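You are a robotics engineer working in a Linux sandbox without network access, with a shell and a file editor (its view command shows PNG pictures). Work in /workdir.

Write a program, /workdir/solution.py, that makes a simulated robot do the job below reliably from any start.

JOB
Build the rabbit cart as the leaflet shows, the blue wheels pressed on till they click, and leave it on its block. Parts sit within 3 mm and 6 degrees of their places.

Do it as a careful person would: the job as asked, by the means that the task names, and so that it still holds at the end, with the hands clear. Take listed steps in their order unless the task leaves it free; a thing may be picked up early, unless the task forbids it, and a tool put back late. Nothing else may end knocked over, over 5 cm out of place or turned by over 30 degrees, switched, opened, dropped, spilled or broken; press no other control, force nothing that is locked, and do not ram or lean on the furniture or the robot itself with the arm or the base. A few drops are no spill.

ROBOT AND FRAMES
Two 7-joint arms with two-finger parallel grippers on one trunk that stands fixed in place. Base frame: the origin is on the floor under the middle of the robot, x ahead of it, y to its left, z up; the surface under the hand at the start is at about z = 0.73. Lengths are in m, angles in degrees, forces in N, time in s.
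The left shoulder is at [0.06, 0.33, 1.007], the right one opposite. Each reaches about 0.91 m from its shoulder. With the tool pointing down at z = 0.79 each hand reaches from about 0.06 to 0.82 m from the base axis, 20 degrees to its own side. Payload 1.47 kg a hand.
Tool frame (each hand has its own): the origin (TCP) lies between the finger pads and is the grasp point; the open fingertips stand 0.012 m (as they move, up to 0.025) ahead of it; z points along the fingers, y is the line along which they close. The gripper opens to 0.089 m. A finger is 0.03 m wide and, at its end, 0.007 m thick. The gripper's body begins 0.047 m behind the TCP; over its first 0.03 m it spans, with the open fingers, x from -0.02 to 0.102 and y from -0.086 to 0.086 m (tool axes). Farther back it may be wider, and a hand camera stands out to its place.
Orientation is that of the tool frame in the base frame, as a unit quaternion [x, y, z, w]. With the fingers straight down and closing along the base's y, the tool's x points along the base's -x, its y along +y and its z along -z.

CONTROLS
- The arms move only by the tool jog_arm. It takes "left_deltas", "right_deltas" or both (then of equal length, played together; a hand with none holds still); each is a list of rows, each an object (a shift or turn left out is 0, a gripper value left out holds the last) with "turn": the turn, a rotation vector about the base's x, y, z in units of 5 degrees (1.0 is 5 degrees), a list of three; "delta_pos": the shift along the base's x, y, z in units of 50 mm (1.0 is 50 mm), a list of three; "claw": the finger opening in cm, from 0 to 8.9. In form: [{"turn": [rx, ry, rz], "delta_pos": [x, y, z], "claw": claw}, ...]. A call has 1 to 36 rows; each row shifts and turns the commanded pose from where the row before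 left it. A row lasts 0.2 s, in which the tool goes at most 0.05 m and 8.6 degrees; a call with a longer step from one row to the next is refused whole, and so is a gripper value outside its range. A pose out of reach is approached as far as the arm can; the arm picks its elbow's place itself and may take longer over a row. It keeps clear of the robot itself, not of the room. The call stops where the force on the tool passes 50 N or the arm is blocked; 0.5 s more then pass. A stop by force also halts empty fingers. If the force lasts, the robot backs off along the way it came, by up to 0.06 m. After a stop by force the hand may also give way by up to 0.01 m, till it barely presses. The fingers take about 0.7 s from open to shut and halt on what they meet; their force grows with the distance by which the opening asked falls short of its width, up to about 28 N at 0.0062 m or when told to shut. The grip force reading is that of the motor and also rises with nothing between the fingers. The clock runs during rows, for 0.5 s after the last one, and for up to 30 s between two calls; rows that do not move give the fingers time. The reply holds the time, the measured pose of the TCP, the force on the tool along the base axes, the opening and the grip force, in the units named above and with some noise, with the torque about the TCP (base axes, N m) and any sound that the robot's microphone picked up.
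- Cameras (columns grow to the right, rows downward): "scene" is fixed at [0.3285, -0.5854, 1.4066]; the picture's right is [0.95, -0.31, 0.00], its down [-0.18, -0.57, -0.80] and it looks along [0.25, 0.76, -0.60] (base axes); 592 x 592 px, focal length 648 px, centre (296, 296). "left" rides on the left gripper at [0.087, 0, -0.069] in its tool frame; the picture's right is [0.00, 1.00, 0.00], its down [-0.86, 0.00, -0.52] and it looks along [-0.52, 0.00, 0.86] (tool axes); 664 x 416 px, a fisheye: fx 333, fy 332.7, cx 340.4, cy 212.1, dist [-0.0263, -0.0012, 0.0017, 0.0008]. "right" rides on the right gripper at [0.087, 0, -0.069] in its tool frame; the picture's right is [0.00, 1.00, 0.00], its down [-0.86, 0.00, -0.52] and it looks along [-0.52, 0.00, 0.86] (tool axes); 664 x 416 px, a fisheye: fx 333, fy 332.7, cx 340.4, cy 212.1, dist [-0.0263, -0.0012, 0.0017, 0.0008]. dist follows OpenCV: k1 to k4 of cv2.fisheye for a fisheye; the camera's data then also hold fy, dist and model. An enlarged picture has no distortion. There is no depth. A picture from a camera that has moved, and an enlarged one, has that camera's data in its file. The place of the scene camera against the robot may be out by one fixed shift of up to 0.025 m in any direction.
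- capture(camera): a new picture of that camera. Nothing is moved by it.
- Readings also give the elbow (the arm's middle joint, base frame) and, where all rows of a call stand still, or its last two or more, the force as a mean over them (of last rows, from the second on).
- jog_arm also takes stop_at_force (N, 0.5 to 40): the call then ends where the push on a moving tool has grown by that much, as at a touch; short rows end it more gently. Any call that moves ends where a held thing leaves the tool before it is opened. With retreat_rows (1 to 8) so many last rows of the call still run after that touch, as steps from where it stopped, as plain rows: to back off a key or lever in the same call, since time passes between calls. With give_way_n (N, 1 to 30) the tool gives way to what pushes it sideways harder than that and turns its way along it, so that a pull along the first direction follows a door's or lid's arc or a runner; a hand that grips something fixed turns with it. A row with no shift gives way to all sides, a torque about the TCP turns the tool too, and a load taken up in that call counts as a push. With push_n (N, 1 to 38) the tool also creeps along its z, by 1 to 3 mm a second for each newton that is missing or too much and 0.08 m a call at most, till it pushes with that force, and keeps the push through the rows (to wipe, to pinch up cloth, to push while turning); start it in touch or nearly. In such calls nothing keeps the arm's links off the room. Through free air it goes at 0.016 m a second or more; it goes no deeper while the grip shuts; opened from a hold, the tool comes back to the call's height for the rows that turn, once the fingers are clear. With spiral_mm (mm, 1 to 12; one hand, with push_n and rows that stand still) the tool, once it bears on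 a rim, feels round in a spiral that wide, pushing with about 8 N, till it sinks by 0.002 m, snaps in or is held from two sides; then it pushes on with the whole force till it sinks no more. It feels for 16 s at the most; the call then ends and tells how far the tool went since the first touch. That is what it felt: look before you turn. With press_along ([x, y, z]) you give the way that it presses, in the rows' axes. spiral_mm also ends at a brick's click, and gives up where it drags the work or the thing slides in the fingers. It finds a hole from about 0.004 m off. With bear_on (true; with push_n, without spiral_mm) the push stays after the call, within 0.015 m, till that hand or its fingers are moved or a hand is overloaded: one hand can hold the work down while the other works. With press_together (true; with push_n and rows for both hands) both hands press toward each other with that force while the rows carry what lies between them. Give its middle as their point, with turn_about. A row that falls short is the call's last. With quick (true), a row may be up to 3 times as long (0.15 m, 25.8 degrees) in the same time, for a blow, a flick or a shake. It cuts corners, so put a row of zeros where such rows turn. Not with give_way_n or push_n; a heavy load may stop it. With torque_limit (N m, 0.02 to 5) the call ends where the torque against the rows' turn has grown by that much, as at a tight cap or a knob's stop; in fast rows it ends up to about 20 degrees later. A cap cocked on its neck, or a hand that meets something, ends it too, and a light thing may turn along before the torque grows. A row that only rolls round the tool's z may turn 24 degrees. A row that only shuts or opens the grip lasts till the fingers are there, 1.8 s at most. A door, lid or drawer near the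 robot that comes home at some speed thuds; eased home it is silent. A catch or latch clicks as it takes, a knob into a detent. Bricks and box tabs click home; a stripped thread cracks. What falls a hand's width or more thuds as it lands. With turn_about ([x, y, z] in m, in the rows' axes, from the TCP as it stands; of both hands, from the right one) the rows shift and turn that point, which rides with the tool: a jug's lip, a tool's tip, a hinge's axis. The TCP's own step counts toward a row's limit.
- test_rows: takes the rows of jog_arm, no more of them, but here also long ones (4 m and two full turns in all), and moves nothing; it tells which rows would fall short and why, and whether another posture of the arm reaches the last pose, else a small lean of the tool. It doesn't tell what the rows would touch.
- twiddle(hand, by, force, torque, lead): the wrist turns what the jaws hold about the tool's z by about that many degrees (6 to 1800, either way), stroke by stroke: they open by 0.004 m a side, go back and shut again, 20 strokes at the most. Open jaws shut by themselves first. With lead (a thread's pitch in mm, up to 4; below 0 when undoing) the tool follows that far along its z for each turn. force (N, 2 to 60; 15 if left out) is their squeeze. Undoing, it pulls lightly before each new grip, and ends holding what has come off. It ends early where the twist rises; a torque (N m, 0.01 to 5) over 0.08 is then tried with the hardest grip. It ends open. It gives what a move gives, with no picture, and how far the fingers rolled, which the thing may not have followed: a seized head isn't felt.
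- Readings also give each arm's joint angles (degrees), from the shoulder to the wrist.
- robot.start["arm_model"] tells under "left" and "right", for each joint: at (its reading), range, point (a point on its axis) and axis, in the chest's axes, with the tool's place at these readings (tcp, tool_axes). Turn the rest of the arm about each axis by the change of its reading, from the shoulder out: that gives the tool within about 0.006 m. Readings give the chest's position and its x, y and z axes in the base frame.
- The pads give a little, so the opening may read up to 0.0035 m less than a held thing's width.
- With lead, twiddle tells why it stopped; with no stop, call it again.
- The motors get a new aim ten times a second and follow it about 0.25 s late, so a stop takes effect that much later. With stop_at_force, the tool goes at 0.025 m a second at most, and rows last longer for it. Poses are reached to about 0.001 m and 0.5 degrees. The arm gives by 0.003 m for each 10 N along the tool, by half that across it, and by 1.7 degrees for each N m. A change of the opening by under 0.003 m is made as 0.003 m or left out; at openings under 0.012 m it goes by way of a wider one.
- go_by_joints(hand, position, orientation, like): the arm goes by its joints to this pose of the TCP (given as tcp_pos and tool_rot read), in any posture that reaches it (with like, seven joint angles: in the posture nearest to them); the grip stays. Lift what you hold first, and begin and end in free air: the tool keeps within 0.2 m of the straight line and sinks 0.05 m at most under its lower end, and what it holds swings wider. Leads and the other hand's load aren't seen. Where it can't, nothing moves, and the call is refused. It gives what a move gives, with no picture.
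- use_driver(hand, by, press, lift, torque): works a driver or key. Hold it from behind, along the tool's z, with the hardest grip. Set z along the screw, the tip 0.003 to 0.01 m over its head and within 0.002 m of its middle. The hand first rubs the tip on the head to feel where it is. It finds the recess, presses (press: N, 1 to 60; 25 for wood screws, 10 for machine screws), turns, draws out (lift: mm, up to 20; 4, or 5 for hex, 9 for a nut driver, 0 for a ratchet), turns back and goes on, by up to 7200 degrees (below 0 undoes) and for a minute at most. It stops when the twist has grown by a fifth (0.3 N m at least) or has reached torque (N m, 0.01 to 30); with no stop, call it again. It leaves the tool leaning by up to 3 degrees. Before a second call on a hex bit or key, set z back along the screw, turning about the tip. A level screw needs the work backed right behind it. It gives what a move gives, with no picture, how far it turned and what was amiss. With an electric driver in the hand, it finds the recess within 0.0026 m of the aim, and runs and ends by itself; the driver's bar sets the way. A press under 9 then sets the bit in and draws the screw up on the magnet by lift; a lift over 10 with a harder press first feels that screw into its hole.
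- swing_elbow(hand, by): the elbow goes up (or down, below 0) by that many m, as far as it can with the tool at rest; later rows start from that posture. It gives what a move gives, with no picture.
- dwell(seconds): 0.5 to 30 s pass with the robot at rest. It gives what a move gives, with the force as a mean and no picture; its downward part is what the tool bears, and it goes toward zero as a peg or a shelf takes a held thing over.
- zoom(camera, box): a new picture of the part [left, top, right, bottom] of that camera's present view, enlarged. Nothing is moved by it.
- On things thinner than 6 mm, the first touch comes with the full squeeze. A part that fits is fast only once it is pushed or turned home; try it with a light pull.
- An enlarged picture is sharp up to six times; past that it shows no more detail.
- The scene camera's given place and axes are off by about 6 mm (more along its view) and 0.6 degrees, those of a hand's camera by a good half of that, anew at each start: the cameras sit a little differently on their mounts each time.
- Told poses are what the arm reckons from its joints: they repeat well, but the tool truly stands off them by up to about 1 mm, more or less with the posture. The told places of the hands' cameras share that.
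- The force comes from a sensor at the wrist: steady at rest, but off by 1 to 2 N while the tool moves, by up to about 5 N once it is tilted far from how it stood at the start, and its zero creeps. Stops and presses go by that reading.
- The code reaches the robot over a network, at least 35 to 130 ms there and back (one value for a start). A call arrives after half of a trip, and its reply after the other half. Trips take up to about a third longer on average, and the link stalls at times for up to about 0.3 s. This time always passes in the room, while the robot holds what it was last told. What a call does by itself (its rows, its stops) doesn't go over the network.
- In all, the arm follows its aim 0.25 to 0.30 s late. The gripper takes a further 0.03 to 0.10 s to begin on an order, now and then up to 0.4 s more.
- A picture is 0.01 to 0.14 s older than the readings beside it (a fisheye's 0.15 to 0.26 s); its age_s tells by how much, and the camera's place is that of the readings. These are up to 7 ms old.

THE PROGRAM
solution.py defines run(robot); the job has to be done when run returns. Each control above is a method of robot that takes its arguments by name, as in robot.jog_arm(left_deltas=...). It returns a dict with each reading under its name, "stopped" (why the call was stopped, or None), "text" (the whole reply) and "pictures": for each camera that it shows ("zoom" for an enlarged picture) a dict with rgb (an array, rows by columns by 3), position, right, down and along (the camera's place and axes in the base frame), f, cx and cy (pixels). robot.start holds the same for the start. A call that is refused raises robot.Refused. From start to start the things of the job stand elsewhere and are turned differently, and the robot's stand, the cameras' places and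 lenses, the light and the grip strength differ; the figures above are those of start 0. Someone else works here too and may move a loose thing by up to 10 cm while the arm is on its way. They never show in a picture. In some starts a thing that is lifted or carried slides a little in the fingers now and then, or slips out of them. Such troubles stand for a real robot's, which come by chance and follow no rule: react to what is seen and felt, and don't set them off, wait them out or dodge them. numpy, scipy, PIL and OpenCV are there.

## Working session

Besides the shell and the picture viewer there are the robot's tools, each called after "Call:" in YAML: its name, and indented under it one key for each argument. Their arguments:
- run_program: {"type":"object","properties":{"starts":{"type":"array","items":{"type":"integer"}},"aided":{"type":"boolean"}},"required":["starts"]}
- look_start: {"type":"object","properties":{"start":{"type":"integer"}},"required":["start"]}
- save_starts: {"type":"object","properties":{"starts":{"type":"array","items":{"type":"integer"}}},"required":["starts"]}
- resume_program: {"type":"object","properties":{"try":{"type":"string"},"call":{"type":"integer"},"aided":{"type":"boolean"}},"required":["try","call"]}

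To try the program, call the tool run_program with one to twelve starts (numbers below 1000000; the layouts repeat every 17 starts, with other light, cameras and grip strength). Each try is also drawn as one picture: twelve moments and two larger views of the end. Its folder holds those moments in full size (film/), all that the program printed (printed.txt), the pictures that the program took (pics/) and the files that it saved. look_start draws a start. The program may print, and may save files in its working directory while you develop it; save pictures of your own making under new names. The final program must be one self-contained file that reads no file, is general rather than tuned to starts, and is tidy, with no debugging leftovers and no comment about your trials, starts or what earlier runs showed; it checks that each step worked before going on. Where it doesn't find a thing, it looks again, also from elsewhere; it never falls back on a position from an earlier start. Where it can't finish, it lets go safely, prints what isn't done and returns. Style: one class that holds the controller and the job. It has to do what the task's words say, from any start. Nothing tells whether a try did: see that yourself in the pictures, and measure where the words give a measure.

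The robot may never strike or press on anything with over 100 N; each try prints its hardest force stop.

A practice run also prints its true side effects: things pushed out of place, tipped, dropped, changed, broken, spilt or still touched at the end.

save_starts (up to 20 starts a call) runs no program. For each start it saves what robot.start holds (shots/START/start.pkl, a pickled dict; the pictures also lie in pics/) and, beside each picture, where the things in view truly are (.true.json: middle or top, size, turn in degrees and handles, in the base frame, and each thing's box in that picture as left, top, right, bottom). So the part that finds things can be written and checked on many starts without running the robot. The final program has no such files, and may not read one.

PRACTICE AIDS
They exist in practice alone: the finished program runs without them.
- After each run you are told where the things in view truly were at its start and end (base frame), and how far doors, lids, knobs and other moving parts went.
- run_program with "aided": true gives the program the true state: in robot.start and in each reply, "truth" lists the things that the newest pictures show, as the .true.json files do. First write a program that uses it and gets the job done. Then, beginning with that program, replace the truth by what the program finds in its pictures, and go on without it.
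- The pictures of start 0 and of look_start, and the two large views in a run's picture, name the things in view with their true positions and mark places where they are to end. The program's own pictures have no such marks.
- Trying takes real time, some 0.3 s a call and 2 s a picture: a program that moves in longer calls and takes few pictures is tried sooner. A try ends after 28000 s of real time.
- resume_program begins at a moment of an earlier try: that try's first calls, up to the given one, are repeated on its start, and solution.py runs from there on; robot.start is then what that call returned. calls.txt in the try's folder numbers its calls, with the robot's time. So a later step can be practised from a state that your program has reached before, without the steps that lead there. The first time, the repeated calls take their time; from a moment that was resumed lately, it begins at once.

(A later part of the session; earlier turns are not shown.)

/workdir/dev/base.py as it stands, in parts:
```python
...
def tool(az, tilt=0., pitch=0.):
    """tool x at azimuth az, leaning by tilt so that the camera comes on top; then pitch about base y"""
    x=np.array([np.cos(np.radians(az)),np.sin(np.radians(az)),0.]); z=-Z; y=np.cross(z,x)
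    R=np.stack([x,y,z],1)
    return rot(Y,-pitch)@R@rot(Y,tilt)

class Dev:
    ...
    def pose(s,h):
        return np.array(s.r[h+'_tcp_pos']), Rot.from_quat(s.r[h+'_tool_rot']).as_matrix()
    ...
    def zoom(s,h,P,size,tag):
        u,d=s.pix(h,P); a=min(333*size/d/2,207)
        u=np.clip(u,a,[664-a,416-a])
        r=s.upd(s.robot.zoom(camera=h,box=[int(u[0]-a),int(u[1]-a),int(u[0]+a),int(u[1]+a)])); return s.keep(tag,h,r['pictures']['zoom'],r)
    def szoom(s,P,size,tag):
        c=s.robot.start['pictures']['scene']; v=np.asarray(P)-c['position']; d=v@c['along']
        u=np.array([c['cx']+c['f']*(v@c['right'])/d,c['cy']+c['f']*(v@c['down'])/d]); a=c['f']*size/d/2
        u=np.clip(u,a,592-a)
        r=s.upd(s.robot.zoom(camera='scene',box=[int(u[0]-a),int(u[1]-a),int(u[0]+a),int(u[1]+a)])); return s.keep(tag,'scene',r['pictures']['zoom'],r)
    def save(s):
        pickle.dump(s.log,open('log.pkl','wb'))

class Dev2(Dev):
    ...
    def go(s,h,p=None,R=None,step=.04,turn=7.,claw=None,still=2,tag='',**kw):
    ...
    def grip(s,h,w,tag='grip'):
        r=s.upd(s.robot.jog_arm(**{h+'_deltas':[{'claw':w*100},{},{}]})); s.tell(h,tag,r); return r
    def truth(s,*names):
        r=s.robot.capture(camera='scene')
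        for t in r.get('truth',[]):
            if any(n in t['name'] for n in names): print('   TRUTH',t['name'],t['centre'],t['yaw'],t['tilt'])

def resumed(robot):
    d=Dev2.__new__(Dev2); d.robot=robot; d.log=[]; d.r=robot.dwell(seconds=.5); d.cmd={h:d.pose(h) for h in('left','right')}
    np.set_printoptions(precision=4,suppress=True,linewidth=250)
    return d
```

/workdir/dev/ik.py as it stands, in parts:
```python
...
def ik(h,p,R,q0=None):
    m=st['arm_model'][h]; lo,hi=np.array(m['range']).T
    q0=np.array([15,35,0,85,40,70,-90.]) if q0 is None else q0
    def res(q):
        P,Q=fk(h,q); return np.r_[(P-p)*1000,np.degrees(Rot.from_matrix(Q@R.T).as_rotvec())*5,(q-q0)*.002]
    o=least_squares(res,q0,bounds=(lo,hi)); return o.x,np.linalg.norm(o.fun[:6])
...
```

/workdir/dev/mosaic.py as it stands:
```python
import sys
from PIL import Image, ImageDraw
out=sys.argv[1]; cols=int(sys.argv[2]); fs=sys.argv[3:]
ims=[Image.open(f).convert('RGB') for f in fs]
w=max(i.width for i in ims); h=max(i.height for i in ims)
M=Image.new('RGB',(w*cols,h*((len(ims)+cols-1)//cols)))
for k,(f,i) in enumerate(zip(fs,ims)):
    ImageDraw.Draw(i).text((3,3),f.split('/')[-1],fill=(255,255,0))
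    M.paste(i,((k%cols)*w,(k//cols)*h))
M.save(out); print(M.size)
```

View /workdir/pics/m1.png

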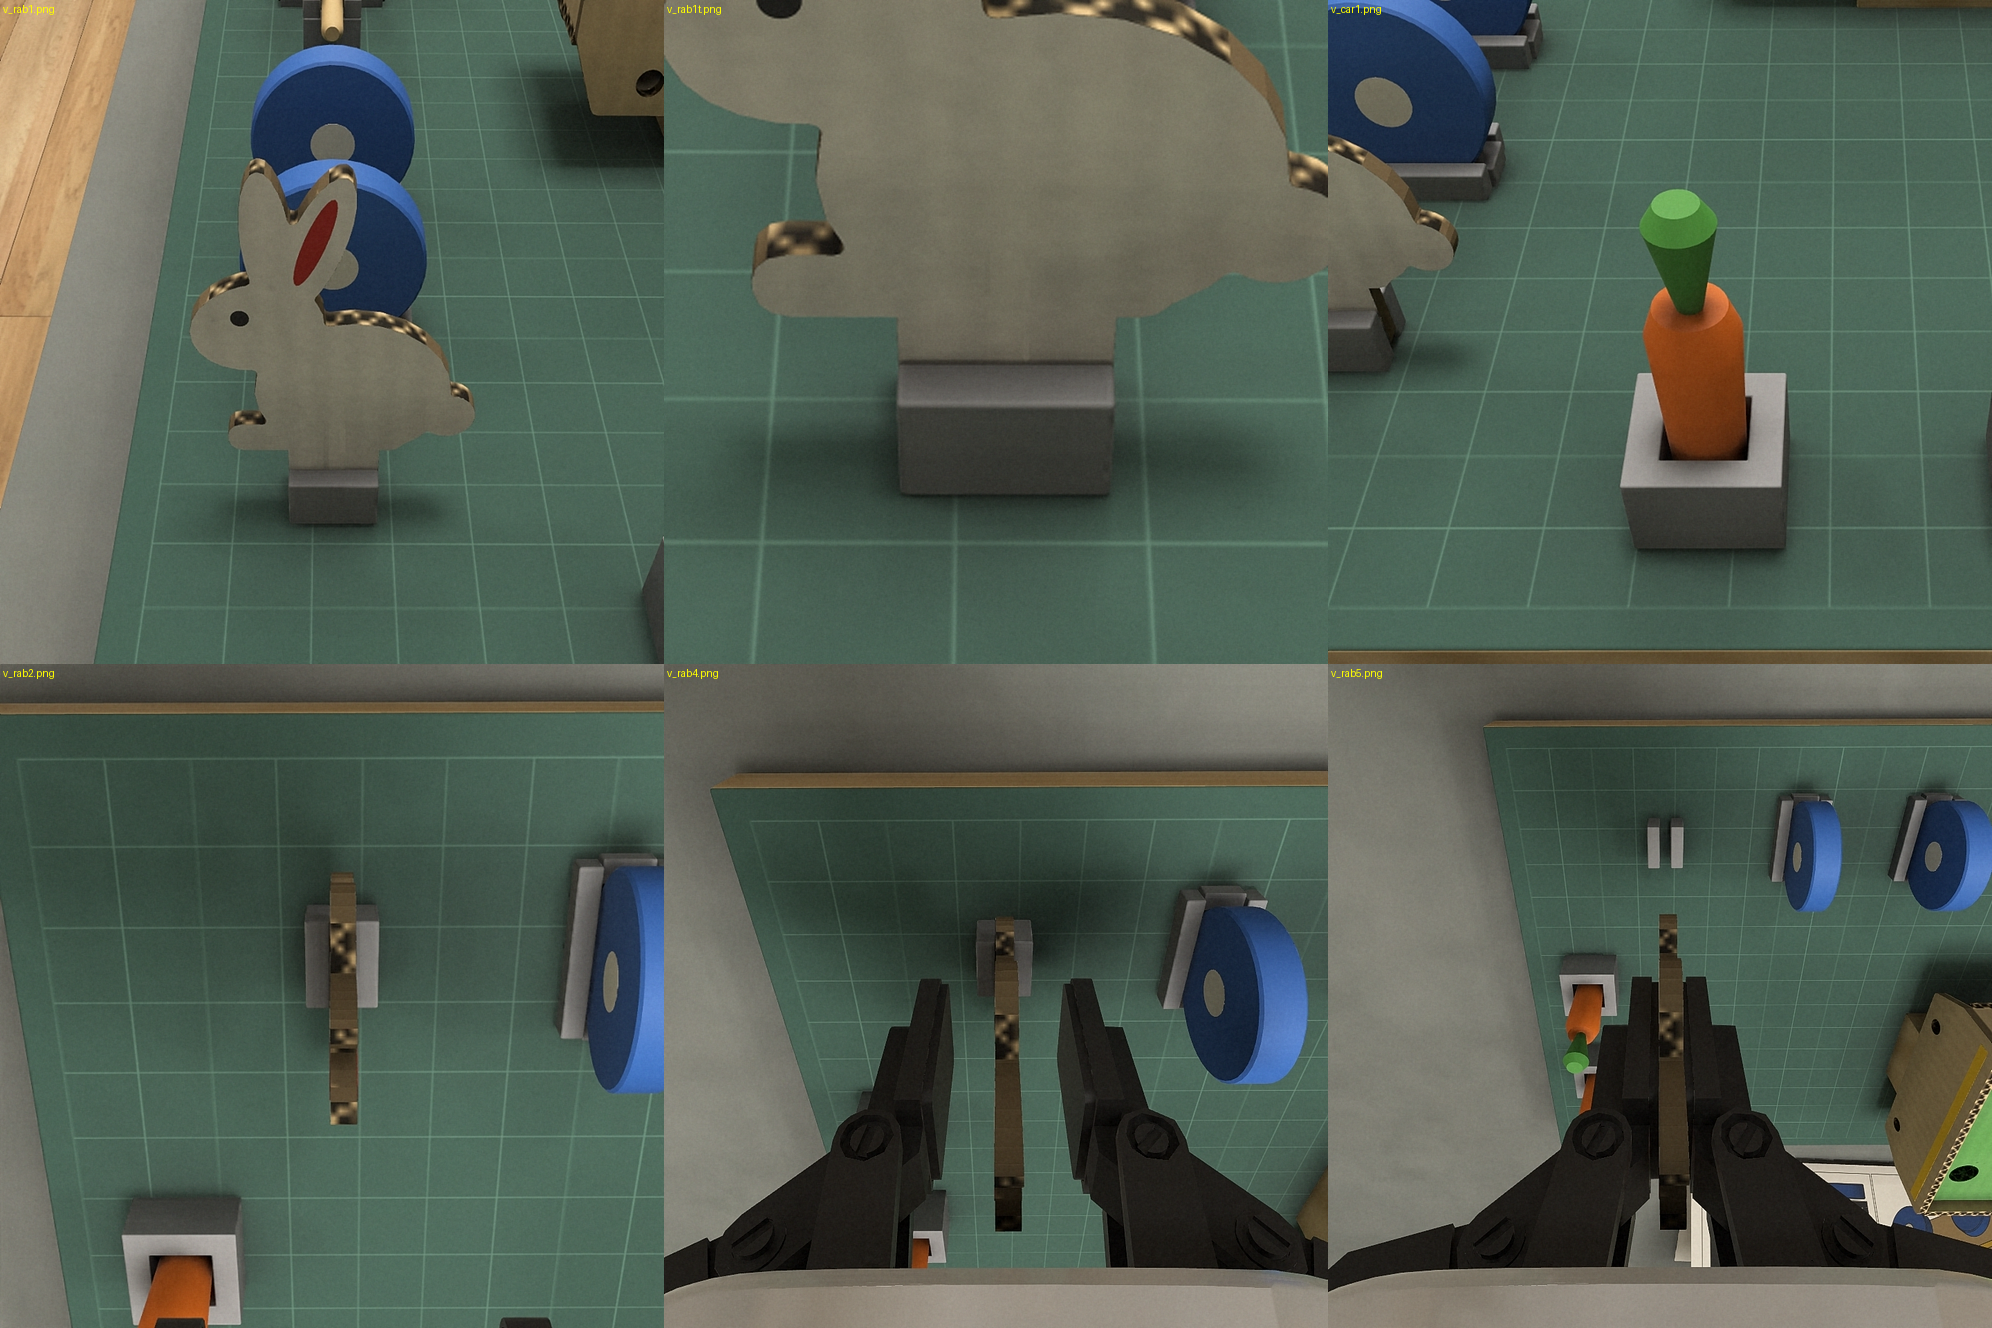

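View /workdir/pics/m2.png

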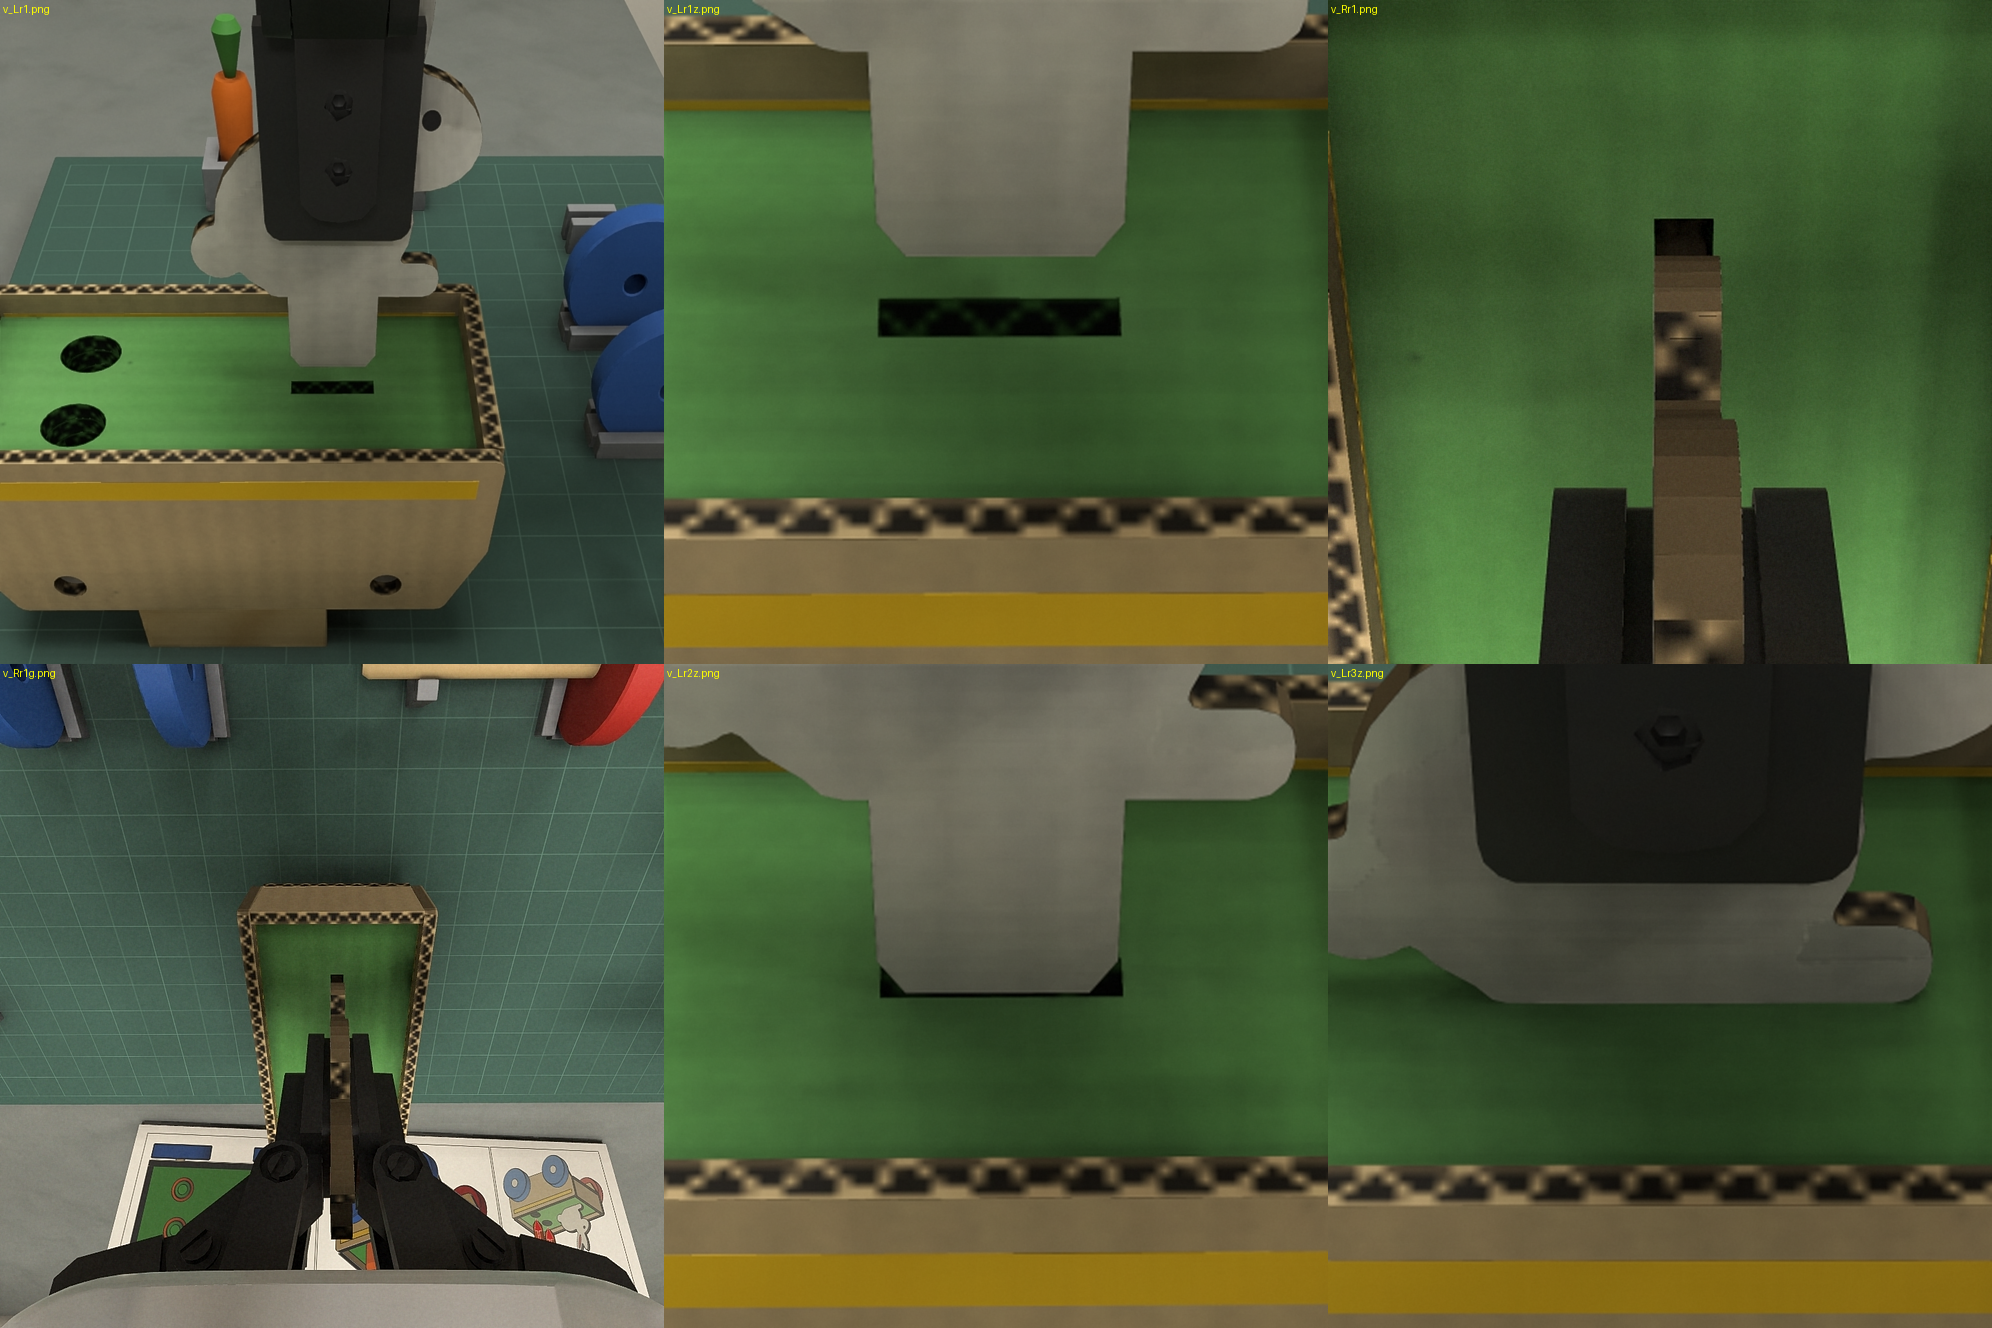

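```bash
cd /workdir
cat > dev/ik2.py <<'EOF'
import sys; sys.path.insert(0,'/workdir/dev')
from ik import *
np.set_printoptions(precision=0,suppress=True,linewidth=220)
for B in ([.76,0],[.71,.05],[.56,-.1],[.56,.05]):
    B=np.array([*B,0]); print('B',B*1000)
    for az,tilt in [(25,30),(45,30),(60,30),(75,30),(45,20),(60,40),(75,40),(90,40)]:
        out=[]
        for p in ([.038,.015,.91],[.038,.015,.85],[.015,-.24,.795]):
            q,e=ik('right',B+p,tool(az,tilt)); out.append('%5.1f %-38s'%(e,q))
        print('  ',az,tilt,*out)
    for az,pitch in [(180,0),(180,10),(180,20),(180,30),(0,0),(0,15),(0,30)]:
        out=[]
        for p in ([-.03,0,.92],[-.03,0,.86],[-.15,-.195,.81]):
            q,e=ik('right',B+p,tool(az,0,pitch),np.array([15,35,0,85,40,70,-120. if az else 20])); out.append('%5.1f %-38s'%(e,q))
        print('  rabbit',az,pitch,*out)
EOF
python3 dev/ik2.py
```

```text
B [760.   0.   0.]
   25 30   0.0 [ 38.  61. -27.  49.  31.  45. -12.]     0.0 [ 38.  65. -27.  52.  34.  39. -14.]     0.0 [ 21.  48. -17.  87.  52.  24. -57.]  
   45 30   0.0 [ 29.  62. -16.  43.  32.  51. -35.]     0.0 [ 30.  65. -16.  47.  35.  44. -38.]     0.0 [ 12.  49. -11.  82.  50.  35. -77.]  
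   60 30   3.2 [ 16.  73.  20.  23.   0.  62. -41.]     0.0 [ 23.  74.  -8.  28.  31.  56. -50.]     0.0 [  6.  52.  -8.  74.  45.  46. -87.]  
   75 30  20.6 [ 14.  73.  26.  23.   0.  66. -57.]    16.2 [ 14.  78.  26.  23.   0.  62. -59.]     0.0 [  2.  58.  -5.  62.  40.  58. -96.]  
   45 20  18.9 [ 22.  71.   8.  23.   0.  65. -22.]    13.5 [ 22.  76.   8.  23.   0.  61. -23.]     0.0 [ 16.  53. -17.  73.  38.  45. -63.]  
   60 40   0.0 [ 23.  58.  -5.  51.  42.  45. -62.]     0.0 [ 22.  63.  -4.  52.  45.  40. -67.]     0.0 [   1.   51.   -2.   78.   57.   44. -100.]
   75 40   4.8 [ 10.  76.  36.  23.   0.  62. -61.]     1.9 [ 11.  81.  36.  23.   0.  58. -64.]     0.0 [  -3.   58.   -1.   64.   48.   58. -105.]
   90 40  32.4 [  8.  76.  40.  23.   0.  68. -75.]    29.4 [  9.  81.  39.  23.   0.  65. -78.]     0.0 [  -5.   73.    2.   37.   39.   77. -106.]
  rabbit 180 0  30.4 [  26.   67.   -0.   23.    0.   86. -154.]  22.0 [  26.   72.   -0.   23.    0.   83. -154.]   0.0 [  17.   29.   -3.  104.    2.   46. -168.]
  rabbit 180 10   0.7 [  29.   67.   -5.   23.    0.   81. -153.]   0.0 [  32.   62.  -12.   43.    6.   67. -155.]   0.0 [  19.   25.   -5.  115.   -1.   31. -164.]
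  rabbit 180 20   0.0 [  35.   48.  -12.   62.   -1.   53. -151.]   0.0 [  36.   51.  -12.   66.   -0.   46. -150.]   0.0 [  24.   22.  -10.  124.   -7.   15. -158.]
  rabbit 180 30   0.0 [  40.   42.  -15.   77.   -8.   36. -144.]   0.0 [  42.   46.  -18.   80.   -5.   29. -144.]   0.0 [  40.   24.  -25.  132.   -1.   -2. -159.]
  rabbit 0 0  30.4 [26. 67. -0. 23.  0. 86. 26.]           22.1 [26. 72. -0. 23.  0. 83. 26.]            0.0 [ 24.  30. -11. 104.   8.  47.   9.]  
  rabbit 0 15   0.0 [ 37.  54. -18.  50.   8.  64.  25.]     0.0 [ 38.  56. -18.  57.   9.  56.  24.]     0.0 [ 31.  24. -16. 120.   6.  23.  12.]  
  rabbit 0 30   0.0 [ 47.  43. -25.  77.   3.  36.  30.]     0.0 [ 49.  49. -28.  80.   8.  29.  28.]     0.0 [ 45.  25. -27. 131.  22.  -1.   2.]  
B [710.  50.   0.]
   25 30   0.0 [ 48.  55. -31.  62.  32.  40.  -9.]     0.0 [ 49.  60. -31.  64.  36.  34. -11.]     0.0 [ 28.  41. -17.  99.  56.  17. -57.]  
   45 30   0.0 [ 39.  53. -19.  60.  33.  43. -34.]     0.0 [ 39.  58. -18.  62.  37.  37. -37.]     0.0 [ 18.  41.  -9.  95.  53.  28. -78.]  
   60 30   0.0 [ 32.  56. -12.  52.  34.  51. -49.]     0.0 [ 32.  60. -11.  55.  36.  44. -53.]     0.0 [ 12.  43.  -7.  90.  49.  38. -89.]  
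   75 30   0.0 [ 26.  67.  -6.  31.  31.  65. -60.]     0.0 [ 27.  67.  -6.  40.  34.  57. -65.]     0.0 [  8.  47.  -5.  82.  44.  49. -99.]  
   45 20   0.8 [ 27.  70.   6.  23.   0.  68. -17.]     0.0 [ 35.  68. -19.  38.  27.  57. -25.]     0.0 [ 24.  44. -18.  89.  40.  37. -62.]  
   60 40   0.0 [ 30.  50.  -6.  66.  44.  37. -62.]     0.0 [ 29.  55.  -4.  67.  48.  32. -68.]     0.0 [   6.   43.   -1.   93.   64.   36. -105.]
   75 40   0.0 [ 24.  57.  -1.  53.  42.  51. -73.]     0.0 [ 23.  61.   0.  55.  44.  46. -78.]     0.0 [   3.   47.   -0.   84.   54.   50. -109.]
   90 40   6.9 [ 13.  75.  39.  23.   0.  69. -71.]     3.7 [ 13.  80.  39.  23.   0.  65. -74.]     0.0 [  -0.   55.    1.   70.   45.   64. -113.]
  rabbit 180 0  16.1 [  32.   66.   -0.   23.    0.   89. -148.]   7.4 [  32.   71.   -0.   23.    0.   85. -148.]   0.0 [  21.   24.   -1.  113.    1.   43. -160.]
  rabbit 180 10   0.0 [  38.   53.  -11.   49.    3.   70. -149.]   0.0 [  38.   54.  -10.   56.    3.   61. -148.]   0.0 [  24.   20.   -3.  123.   -5.   28. -154.]
  rabbit 180 20   0.0 [  41.   43.  -11.   69.   -5.   52. -143.]   0.0 [  42.   47.  -12.   73.   -4.   44. -143.]   0.0 [  33.   18.  -12.  131.  -15.   14. -144.]
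  rabbit 180 30   0.0 [  47.   38.  -16.   82.  -13.   37. -135.]   0.0 [  49.   44.  -19.   85.   -9.   29. -135.]   0.0 [  63.   23.  -39.  138.    4.   -2. -155.]
  rabbit 0 0  16.2 [32. 66. -0. 23.  0. 89. 32.]            7.5 [32. 71. -0. 23.  0. 85. 31.]            0.0 [ 28.  24.  -9. 113.   5.  43.  17.]  
  rabbit 0 15   0.0 [ 44.  48. -17.  60.   5.  60.  31.]     0.0 [ 45.  51. -18.  66.   7.  53.  31.]     0.0 [ 38.  19. -16. 127.  -2.  21.  24.]  
  rabbit 0 30   0.0 [ 55.  40. -26.  82.  -2.  36.  39.]     0.0 [ 58.  46. -30.  85.   5.  29.  36.]     0.0 [ 68.  25. -40. 137.  27.  -2.   7.]  
B [ 560. -100.    0.]
   25 30   0.0 [ 54.  14. -28. 124.  21.  14. -16.]     0.0 [ 55.  23. -27. 123.  46.   9. -36.]     0.0 [ 11.  18. -10. 131.  80.  14. -99.]  
   45 30   0.0 [ 31.  13.  -7. 121.  35.  21. -51.]     0.0 [ 32.  20.  -7. 121.  49.  15. -64.]     0.0 [   6.   19.  -11.  129.   67.   28. -109.]
   60 30   0.0 [ 24.  14.  -3. 117.  40.  31. -70.]     0.0 [ 25.  21.  -3. 118.  49.  25. -80.]     0.0 [   2.   21.  -11.  124.   58.   38. -116.]
   75 30   0.0 [ 20.  17.  -2. 111.  40.  42. -85.]     0.0 [ 20.  23.  -1. 113.  46.  36. -92.]     0.0 [  -1.   24.  -11.  118.   50.   47. -123.]
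   45 20   0.0 [ 35.  15. -12. 114.  19.  34. -36.]     0.0 [ 40.  22. -17. 116.  30.  27. -45.]     0.0 [ 11.  20. -15. 127.  46.  28. -88.]  
   60 40   0.0 [ 19.  13.   1. 120.  62.  27. -92.]     0.0 [  19.   20.    3.  119.   74.   24. -104.]   0.0 [  -2.   23.  -11.  124.   71.   45. -130.]
   75 40   0.0 [  16.   17.    0.  114.   56.   41. -101.]   0.0 [  15.   23.    2.  115.   63.   37. -109.]   0.0 [  -6.   27.  -10.  117.   59.   55. -133.]
   90 40   0.0 [  12.   22.    0.  105.   50.   55. -108.]   0.0 [  12.   28.    2.  107.   54.   50. -114.]   0.0 [  -9.   32.   -8.  108.   48.   64. -137.]
  rabbit 180 0   0.0 [  23.   13.    3.  109.   -1.   58. -153.]   0.0 [  24.   17.    2.  113.   -1.   49. -153.]   0.0 [  10.   -5.   -4.  153.   -1.   33. -174.]
  rabbit 180 10   0.0 [  23.    7.    4.  119.   -7.   45. -148.]   0.0 [  26.   13.    1.  123.   -8.   36. -146.]   0.0 [   8.  -10.   -3.  161.   -4.   18. -170.]
  rabbit 180 20   0.0 [  23.    3.    5.  128.  -18.   33. -138.]   0.0 [  28.   10.   -1.  131.  -23.   24. -133.]   0.0 [  -2.  -11.    7.  169.  -10.    2. -166.]
  rabbit 180 30   0.0 [  22.    1.    6.  134.  -37.   23. -120.]   0.0 [  30.    8.   -5.  134.  -51.   15. -107.]   0.0 [  59.  -17.  -68.  160. -113.   10.  -82.]
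  rabbit 0 0   0.0 [ 27.  13.  -1. 109.   0.  58.  26.]     0.0 [ 29.  17.  -4. 113.   1.  49.  25.]     0.0 [  8.  -5.  -2. 153.  -0.  33.   6.]  
  rabbit 0 15   0.0 [ 25.   5.   3. 124. -12.  39.  36.]     0.0 [ 32.  11.  -5. 127. -12.  29.  38.]     0.0 [ -2. -11.   9. 165.  -1.  11.   7.]  
  rabbit 0 30   0.0 [ 22.   1.   6. 134. -37.  23.  60.]     0.0 [ 35.   8.  -9. 135. -50.  15.  72.]     0.0 [ 14.  -6.   3. 174.  27. -18. -11.]  
B [560.  50.   0.]
   25 30   0.0 [ 77.  33. -44. 104.  33.  24.  -9.]     0.0 [ 75.  39. -40. 105.  44.  19. -16.]     0.0 [ 23.  21.  -1. 129.  81.   1. -83.]  
   45 30   0.0 [ 54.  26. -19. 105.  31.  23. -32.]     0.0 [ 54.  33. -18. 105.  42.  17. -41.]     0.0 [ 18.  20.  -2. 128.  72.  15. -97.]  
   60 30   0.0 [ 42.  26.  -8. 102.  34.  29. -52.]     0.0 [ 42.  32.  -7. 103.  42.  23. -60.]     0.0 [  14.   21.   -3.  126.   63.   26. -105.]
   75 30   0.0 [ 34.  28.  -3.  97.  36.  38. -68.]     0.0 [ 34.  33.  -2.  98.  41.  32. -75.]     0.0 [  11.   23.   -3.  121.   55.   36. -112.]
   45 20   0.0 [ 53.  30. -21.  95.  21.  39. -23.]     0.0 [ 56.  36. -23.  97.  29.  33. -29.]     0.0 [ 27.  21. -12. 127.  44.  20. -68.]  
   60 40   0.0 [ 34.  24.   2. 107.  53.  18. -71.]     0.0 [ 31.  31.   6. 106.  64.  13. -84.]     0.0 [  12.   21.   -4.  127.   83.   31. -125.]
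   75 40   0.0 [ 28.  26.   4. 102.  52.  32. -85.]     0.0 [ 27.  33.   7. 102.  59.  27. -93.]     0.0 [   7.   24.   -3.  121.   68.   42. -126.]
   90 40   0.0 [ 24.  31.   5.  94.  48.  46. -94.]     0.0 [  23.   36.    6.   95.   52.   41. -100.]   0.0 [   4.   29.   -2.  114.   56.   52. -129.]
  rabbit 180 0   0.0 [  37.   28.    2.   87.   -1.   65. -140.]   0.0 [  38.   32.    1.   91.   -1.   57. -141.]   0.0 [  22.    2.    6.  144.   -0.   34. -152.]
  rabbit 180 10   0.0 [  39.   23.    2.   97.   -9.   53. -134.]   0.0 [  41.   27.   -1.  101.   -9.   45. -133.]   0.0 [  21.   -1.    8.  151.  -13.   22. -140.]
  rabbit 180 20   0.0 [  42.   19.    1.  106.  -21.   42. -124.]   0.0 [  46.   24.   -5.  109.  -21.   34. -122.]   0.0 [  17.   -3.    9.  156.  -43.   12. -113.]
  rabbit 180 30   0.0 [  44.   16.   -0.  112.  -37.   35. -109.]   0.0 [  52.   22.  -11.  115.  -39.   26. -104.]   0.0 [ 20.  -2.   5. 154. -88.  12. -71.]  
  rabbit 0 0   0.0 [42. 28. -4. 87.  2. 65. 38.]            0.0 [44. 32. -6. 91.  4. 57. 37.]            0.0 [ 23.   2.   5. 144.  -0.  34.  28.]  
  rabbit 0 15   0.0 [ 46.  20.  -5. 102. -11.  47.  49.]     0.0 [ 52.  25. -11. 106.  -8.  38.  48.]     0.0 [ 17.  -2.  10. 154. -24.  16.  51.]  
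  rabbit 0 30   0.0 [ 49.  16.  -7. 113. -35.  34.  70.]     0.0 [ 83.  28. -42. 117.  -8.  21.  55.]     0.0 [ 20.  -2.   5. 154. -88.  12. 109.]  
```

```bash
cd /workdir; cat > dev/e10.py <<'EOF'
def run(robot):
    d=resumed(robot)
    try:
        B=np.array([.66,.05,0])
        p=d.pose('right')[0]
        d.go('right',p+[0,0,-.004],step=.001,stop_at_force=10,still=3); d.grip('right',.03); d.go('right',p+[0,0,.1],step=.02); d.truth('rabbit','body')
        RC=tool(45,30)
        d.go('right',B+[-.05,-.2,.97])
        for k,(C,H) in enumerate([(B+[.015,-.24,0],B+[.038,.015,0]),(B+[-.06,-.24,0],B+[.038,-.015,0])]):
            G=C+[0,0,.797]; P=G-RC@[.004,0,.014]
            d.go('right',P+[0,0,.12],RC,claw=.04); d.go('right',P+[0,0,.05]); d.zoom('right',G,.1,'cpre%d'%k)
            d.go('right',P,step=.01,stop_at_force=5); d.zoom('right',G,.1,'cat%d'%k); d.grip('right',0)
            d.go('right',P+[0,0,.03],step=.01); d.go('right',P+[0,0,.13],step=.02); d.zoom('right',G+[0,0,.12],.1,'cheld%d'%k); d.truth('carrot')
            P=P-C+H+[0,0,.07]
            d.go('right',P+[0,0,.05]); 
            if k==0: d.go('left',B+[.03,.16,.86],tool(-90,65))
            d.go('right',P+[0,0,.008],step=.01)
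            d.zoom('left',H+[0,0,.85],.12,'Lc%d'%k); d.zoom('left',H+[0,0,.8],.3,'Lcg%d'%k); d.zoom('right',H+[0,0,.84],.1,'Rc%d'%k); d.zoom('right',H+[0,0,.8],.3,'Rcg%d'%k); d.szoom(B+[0,0,.87],.25,'S%d'%k)
            d.go('right',P+[0,0,-.05],step=.003,stop_at_force=3); d.zoom('left',H+[0,0,.85],.12,'Ld%d'%k); d.truth('carrot','body'); d.szoom(B+[0,0,.87],.25,'Sd%d'%k)
            p=d.pose('right')[0]
            for i in range(1,5 if k==0 else 1): d.go('right',p+[0,0,-.0015*i],still=3)
            d.truth('carrot','body')
            d.grip('right',.03); d.go('right',p-RC[:,2]*.02+[0,0,.04],step=.01); d.go('right',p+[0,0,.12]); d.zoom('left',H+[0,0,.85],.12,'Le%d'%k); d.truth('carrot','body','rabbit')
    finally:
        d.save()
EOF
cat dev/base.py dev/e10.py > solution.py
```

```text
(no output)
```

Call:
resume_program:
  try: "runs/011_start0"
  call: 36
  aided: true

```text
start 0: the program ran to its end; ended at 125 s after 65 calls; force stops 0; side effects: none; picture: runs/012_start0/film.png
truly, at the start (base frame, m): red wheel axle middle [0.51, 0.255, 0.775], turned 90.0 degrees; wooden carrot middle [0.6, -0.19, 0.787], turned -90.0 degrees; red wheel axle middle [0.51, 0.11, 0.775], turned 90.0 degrees; wooden carrot middle [0.675, -0.19, 0.787], turned -90.0 degrees; rabbit driver middle [0.511, -0.145, 0.796], turned -90.0 degrees; blue wheel middle [0.51, -0.011, 0.775], turned -64.0 degrees; blue wheel middle [0.51, -0.076, 0.775], turned -64.0 degrees; cart body middle [0.66, 0.05, 0.798], turned -90.0 degrees; cart board middle [0.615, 0.05, 0.757], turned -90.0 degrees
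truly, at the end (base frame, m): red wheel axle middle [0.51, 0.255, 0.775], turned 90.0 degrees; wooden carrot middle [0.699, 0.036, 0.833], turned -90.0 degrees; red wheel axle middle [0.51, 0.11, 0.775], turned 90.0 degrees; wooden carrot middle [0.698, 0.065, 0.833], turned -90.0 degrees; rabbit driver middle [0.631, 0.051, 0.846], turned -90.0 degrees; blue wheel middle [0.51, -0.011, 0.775], turned -64.0 degrees; blue wheel middle [0.51, -0.076, 0.775], turned -64.0 degrees; cart body middle [0.661, 0.05, 0.798], turned -90.0 degrees; cart board middle [0.615, 0.05, 0.757], turned -90.0 degrees; cart leaflet middle [0.926, 0.081, 0.863], turned -94.0 degrees
9 0.9744] e [ 0.9 -0.3  0.1] [-0.  -0.   0.1] F [-0.8, 0.0, -0.3] w 0.0297 0.0  
   TRUTH wooden carrot [0.6, -0.19, 0.787] -90.0 0
   TRUTH wooden carrot [0.698, 0.066, 0.833] -90.0 1
   TRUTH rabbit driver [0.631, 0.051, 0.846] -90.0 0
   TRUTH cart body [0.661, 0.051, 0.798] -90.0 0
 r t 98.5 [ 0.5928 -0.1984  0.9265] e [ 0.2 -1.  -0.6] [-0.1 -0.  -0. ] F [-1.2, 0.1, 0.1] w 0.0396 0.0  
 r t 100.0 [ 0.592  -0.1985  0.8568] e [-0.6 -1.1 -0.3] [-0.1 -0.  -0. ] F [-1.2, -0.2, 0.0] w 0.0396 0.0  
 r t 103.4 [ 0.5927 -0.1983  0.8074] e [ 0.1 -0.9  0.3] [-0.1 -0.   0. ] F [-0.9, -0.3, -0.1] w 0.0396 0.0  
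grip r t 105.4 [ 0.5927 -0.1982  0.8075] e [ 0.1 -0.8  0.4] [-0.1 -0.   0. ] F [-1.1, -0.3, -0.1] w 0.018 27.4  
 r t 107.2 [ 0.5923 -0.1978  0.8371] e [-0.3 -0.4 -0. ] [-0.1 -0.   0. ] F [-1.1, 0.0, -0.1] w 0.018 27.5  
 r t 109.2 [ 0.5925 -0.1984  0.9374] e [-0.1 -1.   0.3] [-0.1 -0.   0. ] F [-1.0, 0.0, -0.2] w 0.018 27.3  
   TRUTH wooden carrot [0.6, -0.191, 0.917] -90.0 1
   TRUTH wooden carrot [0.698, 0.066, 0.833] -90.0 1
 r t 112.1 [0.6902 0.0271 0.9272] e [-0.4 -0.5  0.1] [-0.1 -0.   0. ] F [-1.0, -0.1, -0.4] w 0.018 27.7  
 r t 114.1 [0.6905 0.0262 0.885 ] e [-0.1 -1.4 -0.1] [-0.1 -0.   0. ] F [-1.0, -0.1, -0.3] w 0.018 27.8  
 r t 118.9 [0.6905 0.0266 0.8605] e [-0.1 -1.  33.4] [0.  0.1 0.1] F [-0.9, 0.0, 0.7] w 0.018 28.3 stopped in row 11 (right hand): the force on the tool changed by as much as was asked; the commanded pose now lies on the row's line, as far along as the tool got {'stopped in row 11 (right hand)': "the force on the tool changed by as much as was asked; the commanded pose now lies on the row's line, as far along as the tool got"}
   TRUTH wooden carrot [0.698, 0.034, 0.84] -90.0 1
   TRUTH wooden carrot [0.698, 0.065, 0.833] -90.0 0
   TRUTH cart body [0.661, 0.05, 0.798] -90.0 0
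   TRUTH wooden carrot [0.698, 0.034, 0.84] -90.0 1
   TRUTH wooden carrot [0.698, 0.065, 0.833] -90.0 0
   TRUTH cart body [0.661, 0.05, 0.798] -90.0 0
grip r t 121.2 [0.6905 0.0264 0.8606] e [ 0.  -0.2  0.1] [0. 0. 0.] F [-1.0, -0.1, 0.1] w 0.0297 0.1  
 r t 123.4 [0.683  0.0191 0.9177] e [-0.4 -0.4 -0.1] [0. 0. 0.] F [-1.2, 0.0, 0.0] w 0.0297 0.1  
 r t 124.8 [0.6898 0.0261 0.9805] e [-0.7 -0.5  0. ] [0. 0. 0.] F [-1.0, -0.2, 0.2] w 0.0297 0.1  
   TRUTH wooden carrot [0.699, 0.036, 0.833] -90.0 1
   TRUTH wooden carrot [0.698, 0.065, 0.833] -90.0 0
   TRUTH rabbit driver [0.631, 0.051, 0.846] -90.0 0
   TRUTH cart body [0.661, 0.05, 0.798] -90.0 0
```

```bash
cd /workdir; R=runs/012_start0; cut -c1-230 $R/printed.txt | head -34; python3 dev/mosaic.py pics/m1.png 3 $R/v_cpre0.png $R/v_cheld0.png $R/v_Rc0.png $R/v_Lc0.png $R/v_Ld0.png $R/v_Sd0.png $R/v_Rc1.png $R/v_Lc1.png $R/v_Le1.png
```

```text
 r t 49.5 [0.6293 0.0509 0.8619] e [-0.2  0.   3.3] [0. 0. 0.] F [-1.8, -1.1, 6.3] w 0.0048 27.3  
grip r t 51.4 [0.6292 0.0509 0.8619] e [-0.3  0.   3.3] [0. 0. 0.] F [-0.2, -0.1, -0.1] w 0.03 0.1  
 r t 53.6 [0.6291 0.0505 0.9618] e [-0.4 -0.4 -0.8] [0. 0. 0.] F [0.0, -0.1, 0.1] w 0.03 0.0  
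   TRUTH rabbit driver [0.631, 0.051, 0.846] -90.0 0
   TRUTH cart body [0.661, 0.051, 0.798] -90.0 0
 r t 55.9 [ 0.6104 -0.1502  0.9694] e [ 0.4 -0.2 -0.6] [ 0.   0.  -0.1] F [-0.1, 0.0, -0.3] w 0.03 0.1  
 r t 60.9 [ 0.6687 -0.198   0.9271] e [ 1.1 -0.6 -0. ] [-0.1 -0.  -0. ] F [-0.9, 0.0, -0.2] w 0.0399 0.0  
 r t 62.3 [ 0.6681 -0.1983  0.8566] e [ 0.5 -0.9 -0.5] [-0.1 -0.  -0. ] F [-0.8, 0.0, 0.0] w 0.0399 0.0  
 r t 65.8 [ 0.6683 -0.1986  0.8074] e [ 0.7 -1.2  0.3] [-0.1 -0.  -0. ] F [-0.7, 0.0, -0.1] w 0.0399 0.1  
grip r t 67.9 [ 0.6682 -0.1986  0.8075] e [ 0.6 -1.2  0.4] [-0.1 -0.  -0. ] F [-0.8, 0.0, 0.0] w 0.018 28.4  
 r t 69.7 [ 0.6681 -0.1981  0.8374] e [ 0.5 -0.7  0.3] [-0.1 -0.  -0. ] F [-1.0, 0.0, -0.5] w 0.018 27.7  
 r t 71.7 [ 0.6682 -0.1982  0.9377] e [ 0.6 -0.8  0.6] [-0.1 -0.  -0. ] F [-0.9, -0.1, -0.2] w 0.018 28.4  
   TRUTH wooden carrot [0.6, -0.19, 0.787] -90.0 0
   TRUTH wooden carrot [0.676, -0.19, 0.917] -90.0 2
 r t 74.7 [0.6909 0.0573 0.9274] e [ 0.3 -0.3  0.3] [-0.1 -0.  -0. ] F [-0.7, 0.0, -0.3] w 0.018 28.1  
 l t 76.1 [0.6898 0.2106 0.8598] e [-0.2  0.6 -0.2] [-0.2  0.2 -0.2] F [3.7, -4.6, 0.0] w 0.0888 0.1  
 r t 78.1 [0.6913 0.0563 0.8857] e [ 0.7 -1.3  0.6] [-0.1 -0.  -0. ] F [-0.9, 0.1, -0.3] w 0.018 27.9  
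 r t 83.4 [0.691  0.0572 0.8543] e [ 0.4 -0.4 27.2] [-0.1 -0.  -0.1] F [-1.0, 0.2, 0.8] w 0.018 28.0 stopped in row 13 (right hand): the force on the tool changed by as much as was asked; the commanded pose now lies on the row's l
   TRUTH wooden carrot [0.6, -0.19, 0.787] -90.0 0
   TRUTH wooden carrot [0.699, 0.065, 0.834] -90.0 2
   TRUTH cart body [0.66, 0.051, 0.799] -90.0 0
 r t 85.6 [0.6911 0.0568 0.8541] e [ 0.1 -0.4  1.3] [-0.   0.1  0. ] F [-0.8, 0.1, 1.6] w 0.018 27.7  
 r t 87.0 [0.6912 0.0569 0.8536] e [ 0.2 -0.3  2.3] [0.  0.2 0. ] F [-1.3, 0.1, 3.8] w 0.018 27.5  
 r t 88.5 [0.6913 0.0574 0.8535] e [0.3 0.2 3.7] [0.  0.2 0. ] F [-1.3, 0.2, 5.1] w 0.018 27.9  
 r t 89.9 [0.6913 0.057  0.8533] e [ 0.3 -0.2  5. ] [0.1 0.3 0.1] F [-1.3, 0.5, 6.2] w 0.018 27.6  
   TRUTH wooden carrot [0.6, -0.19, 0.787] -90.0 0
   TRUTH wooden carrot [0.699, 0.065, 0.833] -90.0 2
   TRUTH cart body [0.661, 0.051, 0.798] -90.0 0
grip r t 91.8 [0.6911 0.0569 0.8538] e [ 0.1 -0.3  5.5] [ 0.2  0.5 -0. ] F [-1.1, 0.0, 0.5] w 0.0297 0.1  
 r t 94.3 [0.6844 0.05   0.9113] e [ 0.5 -0.1 -0.3] [-0.  -0.   0.1] F [-1.1, 0.0, -0.1] w 0.0297 0.0  
 r t 95.7 [0.6919 0.0569 0.9744] e [ 0.9 -0.3  0.1] [-0.  -0.   0.1] F [-0.8, 0.0, -0.3] w 0.0297 0.0  
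   TRUTH wooden carrot [0.6, -0.19, 0.787] -90.0 0
   TRUTH wooden carrot [0.698, 0.066, 0.833] -90.0 1
   TRUTH rabbit driver [0.631, 0.051, 0.846] -90.0 0
(1992, 1992)
```

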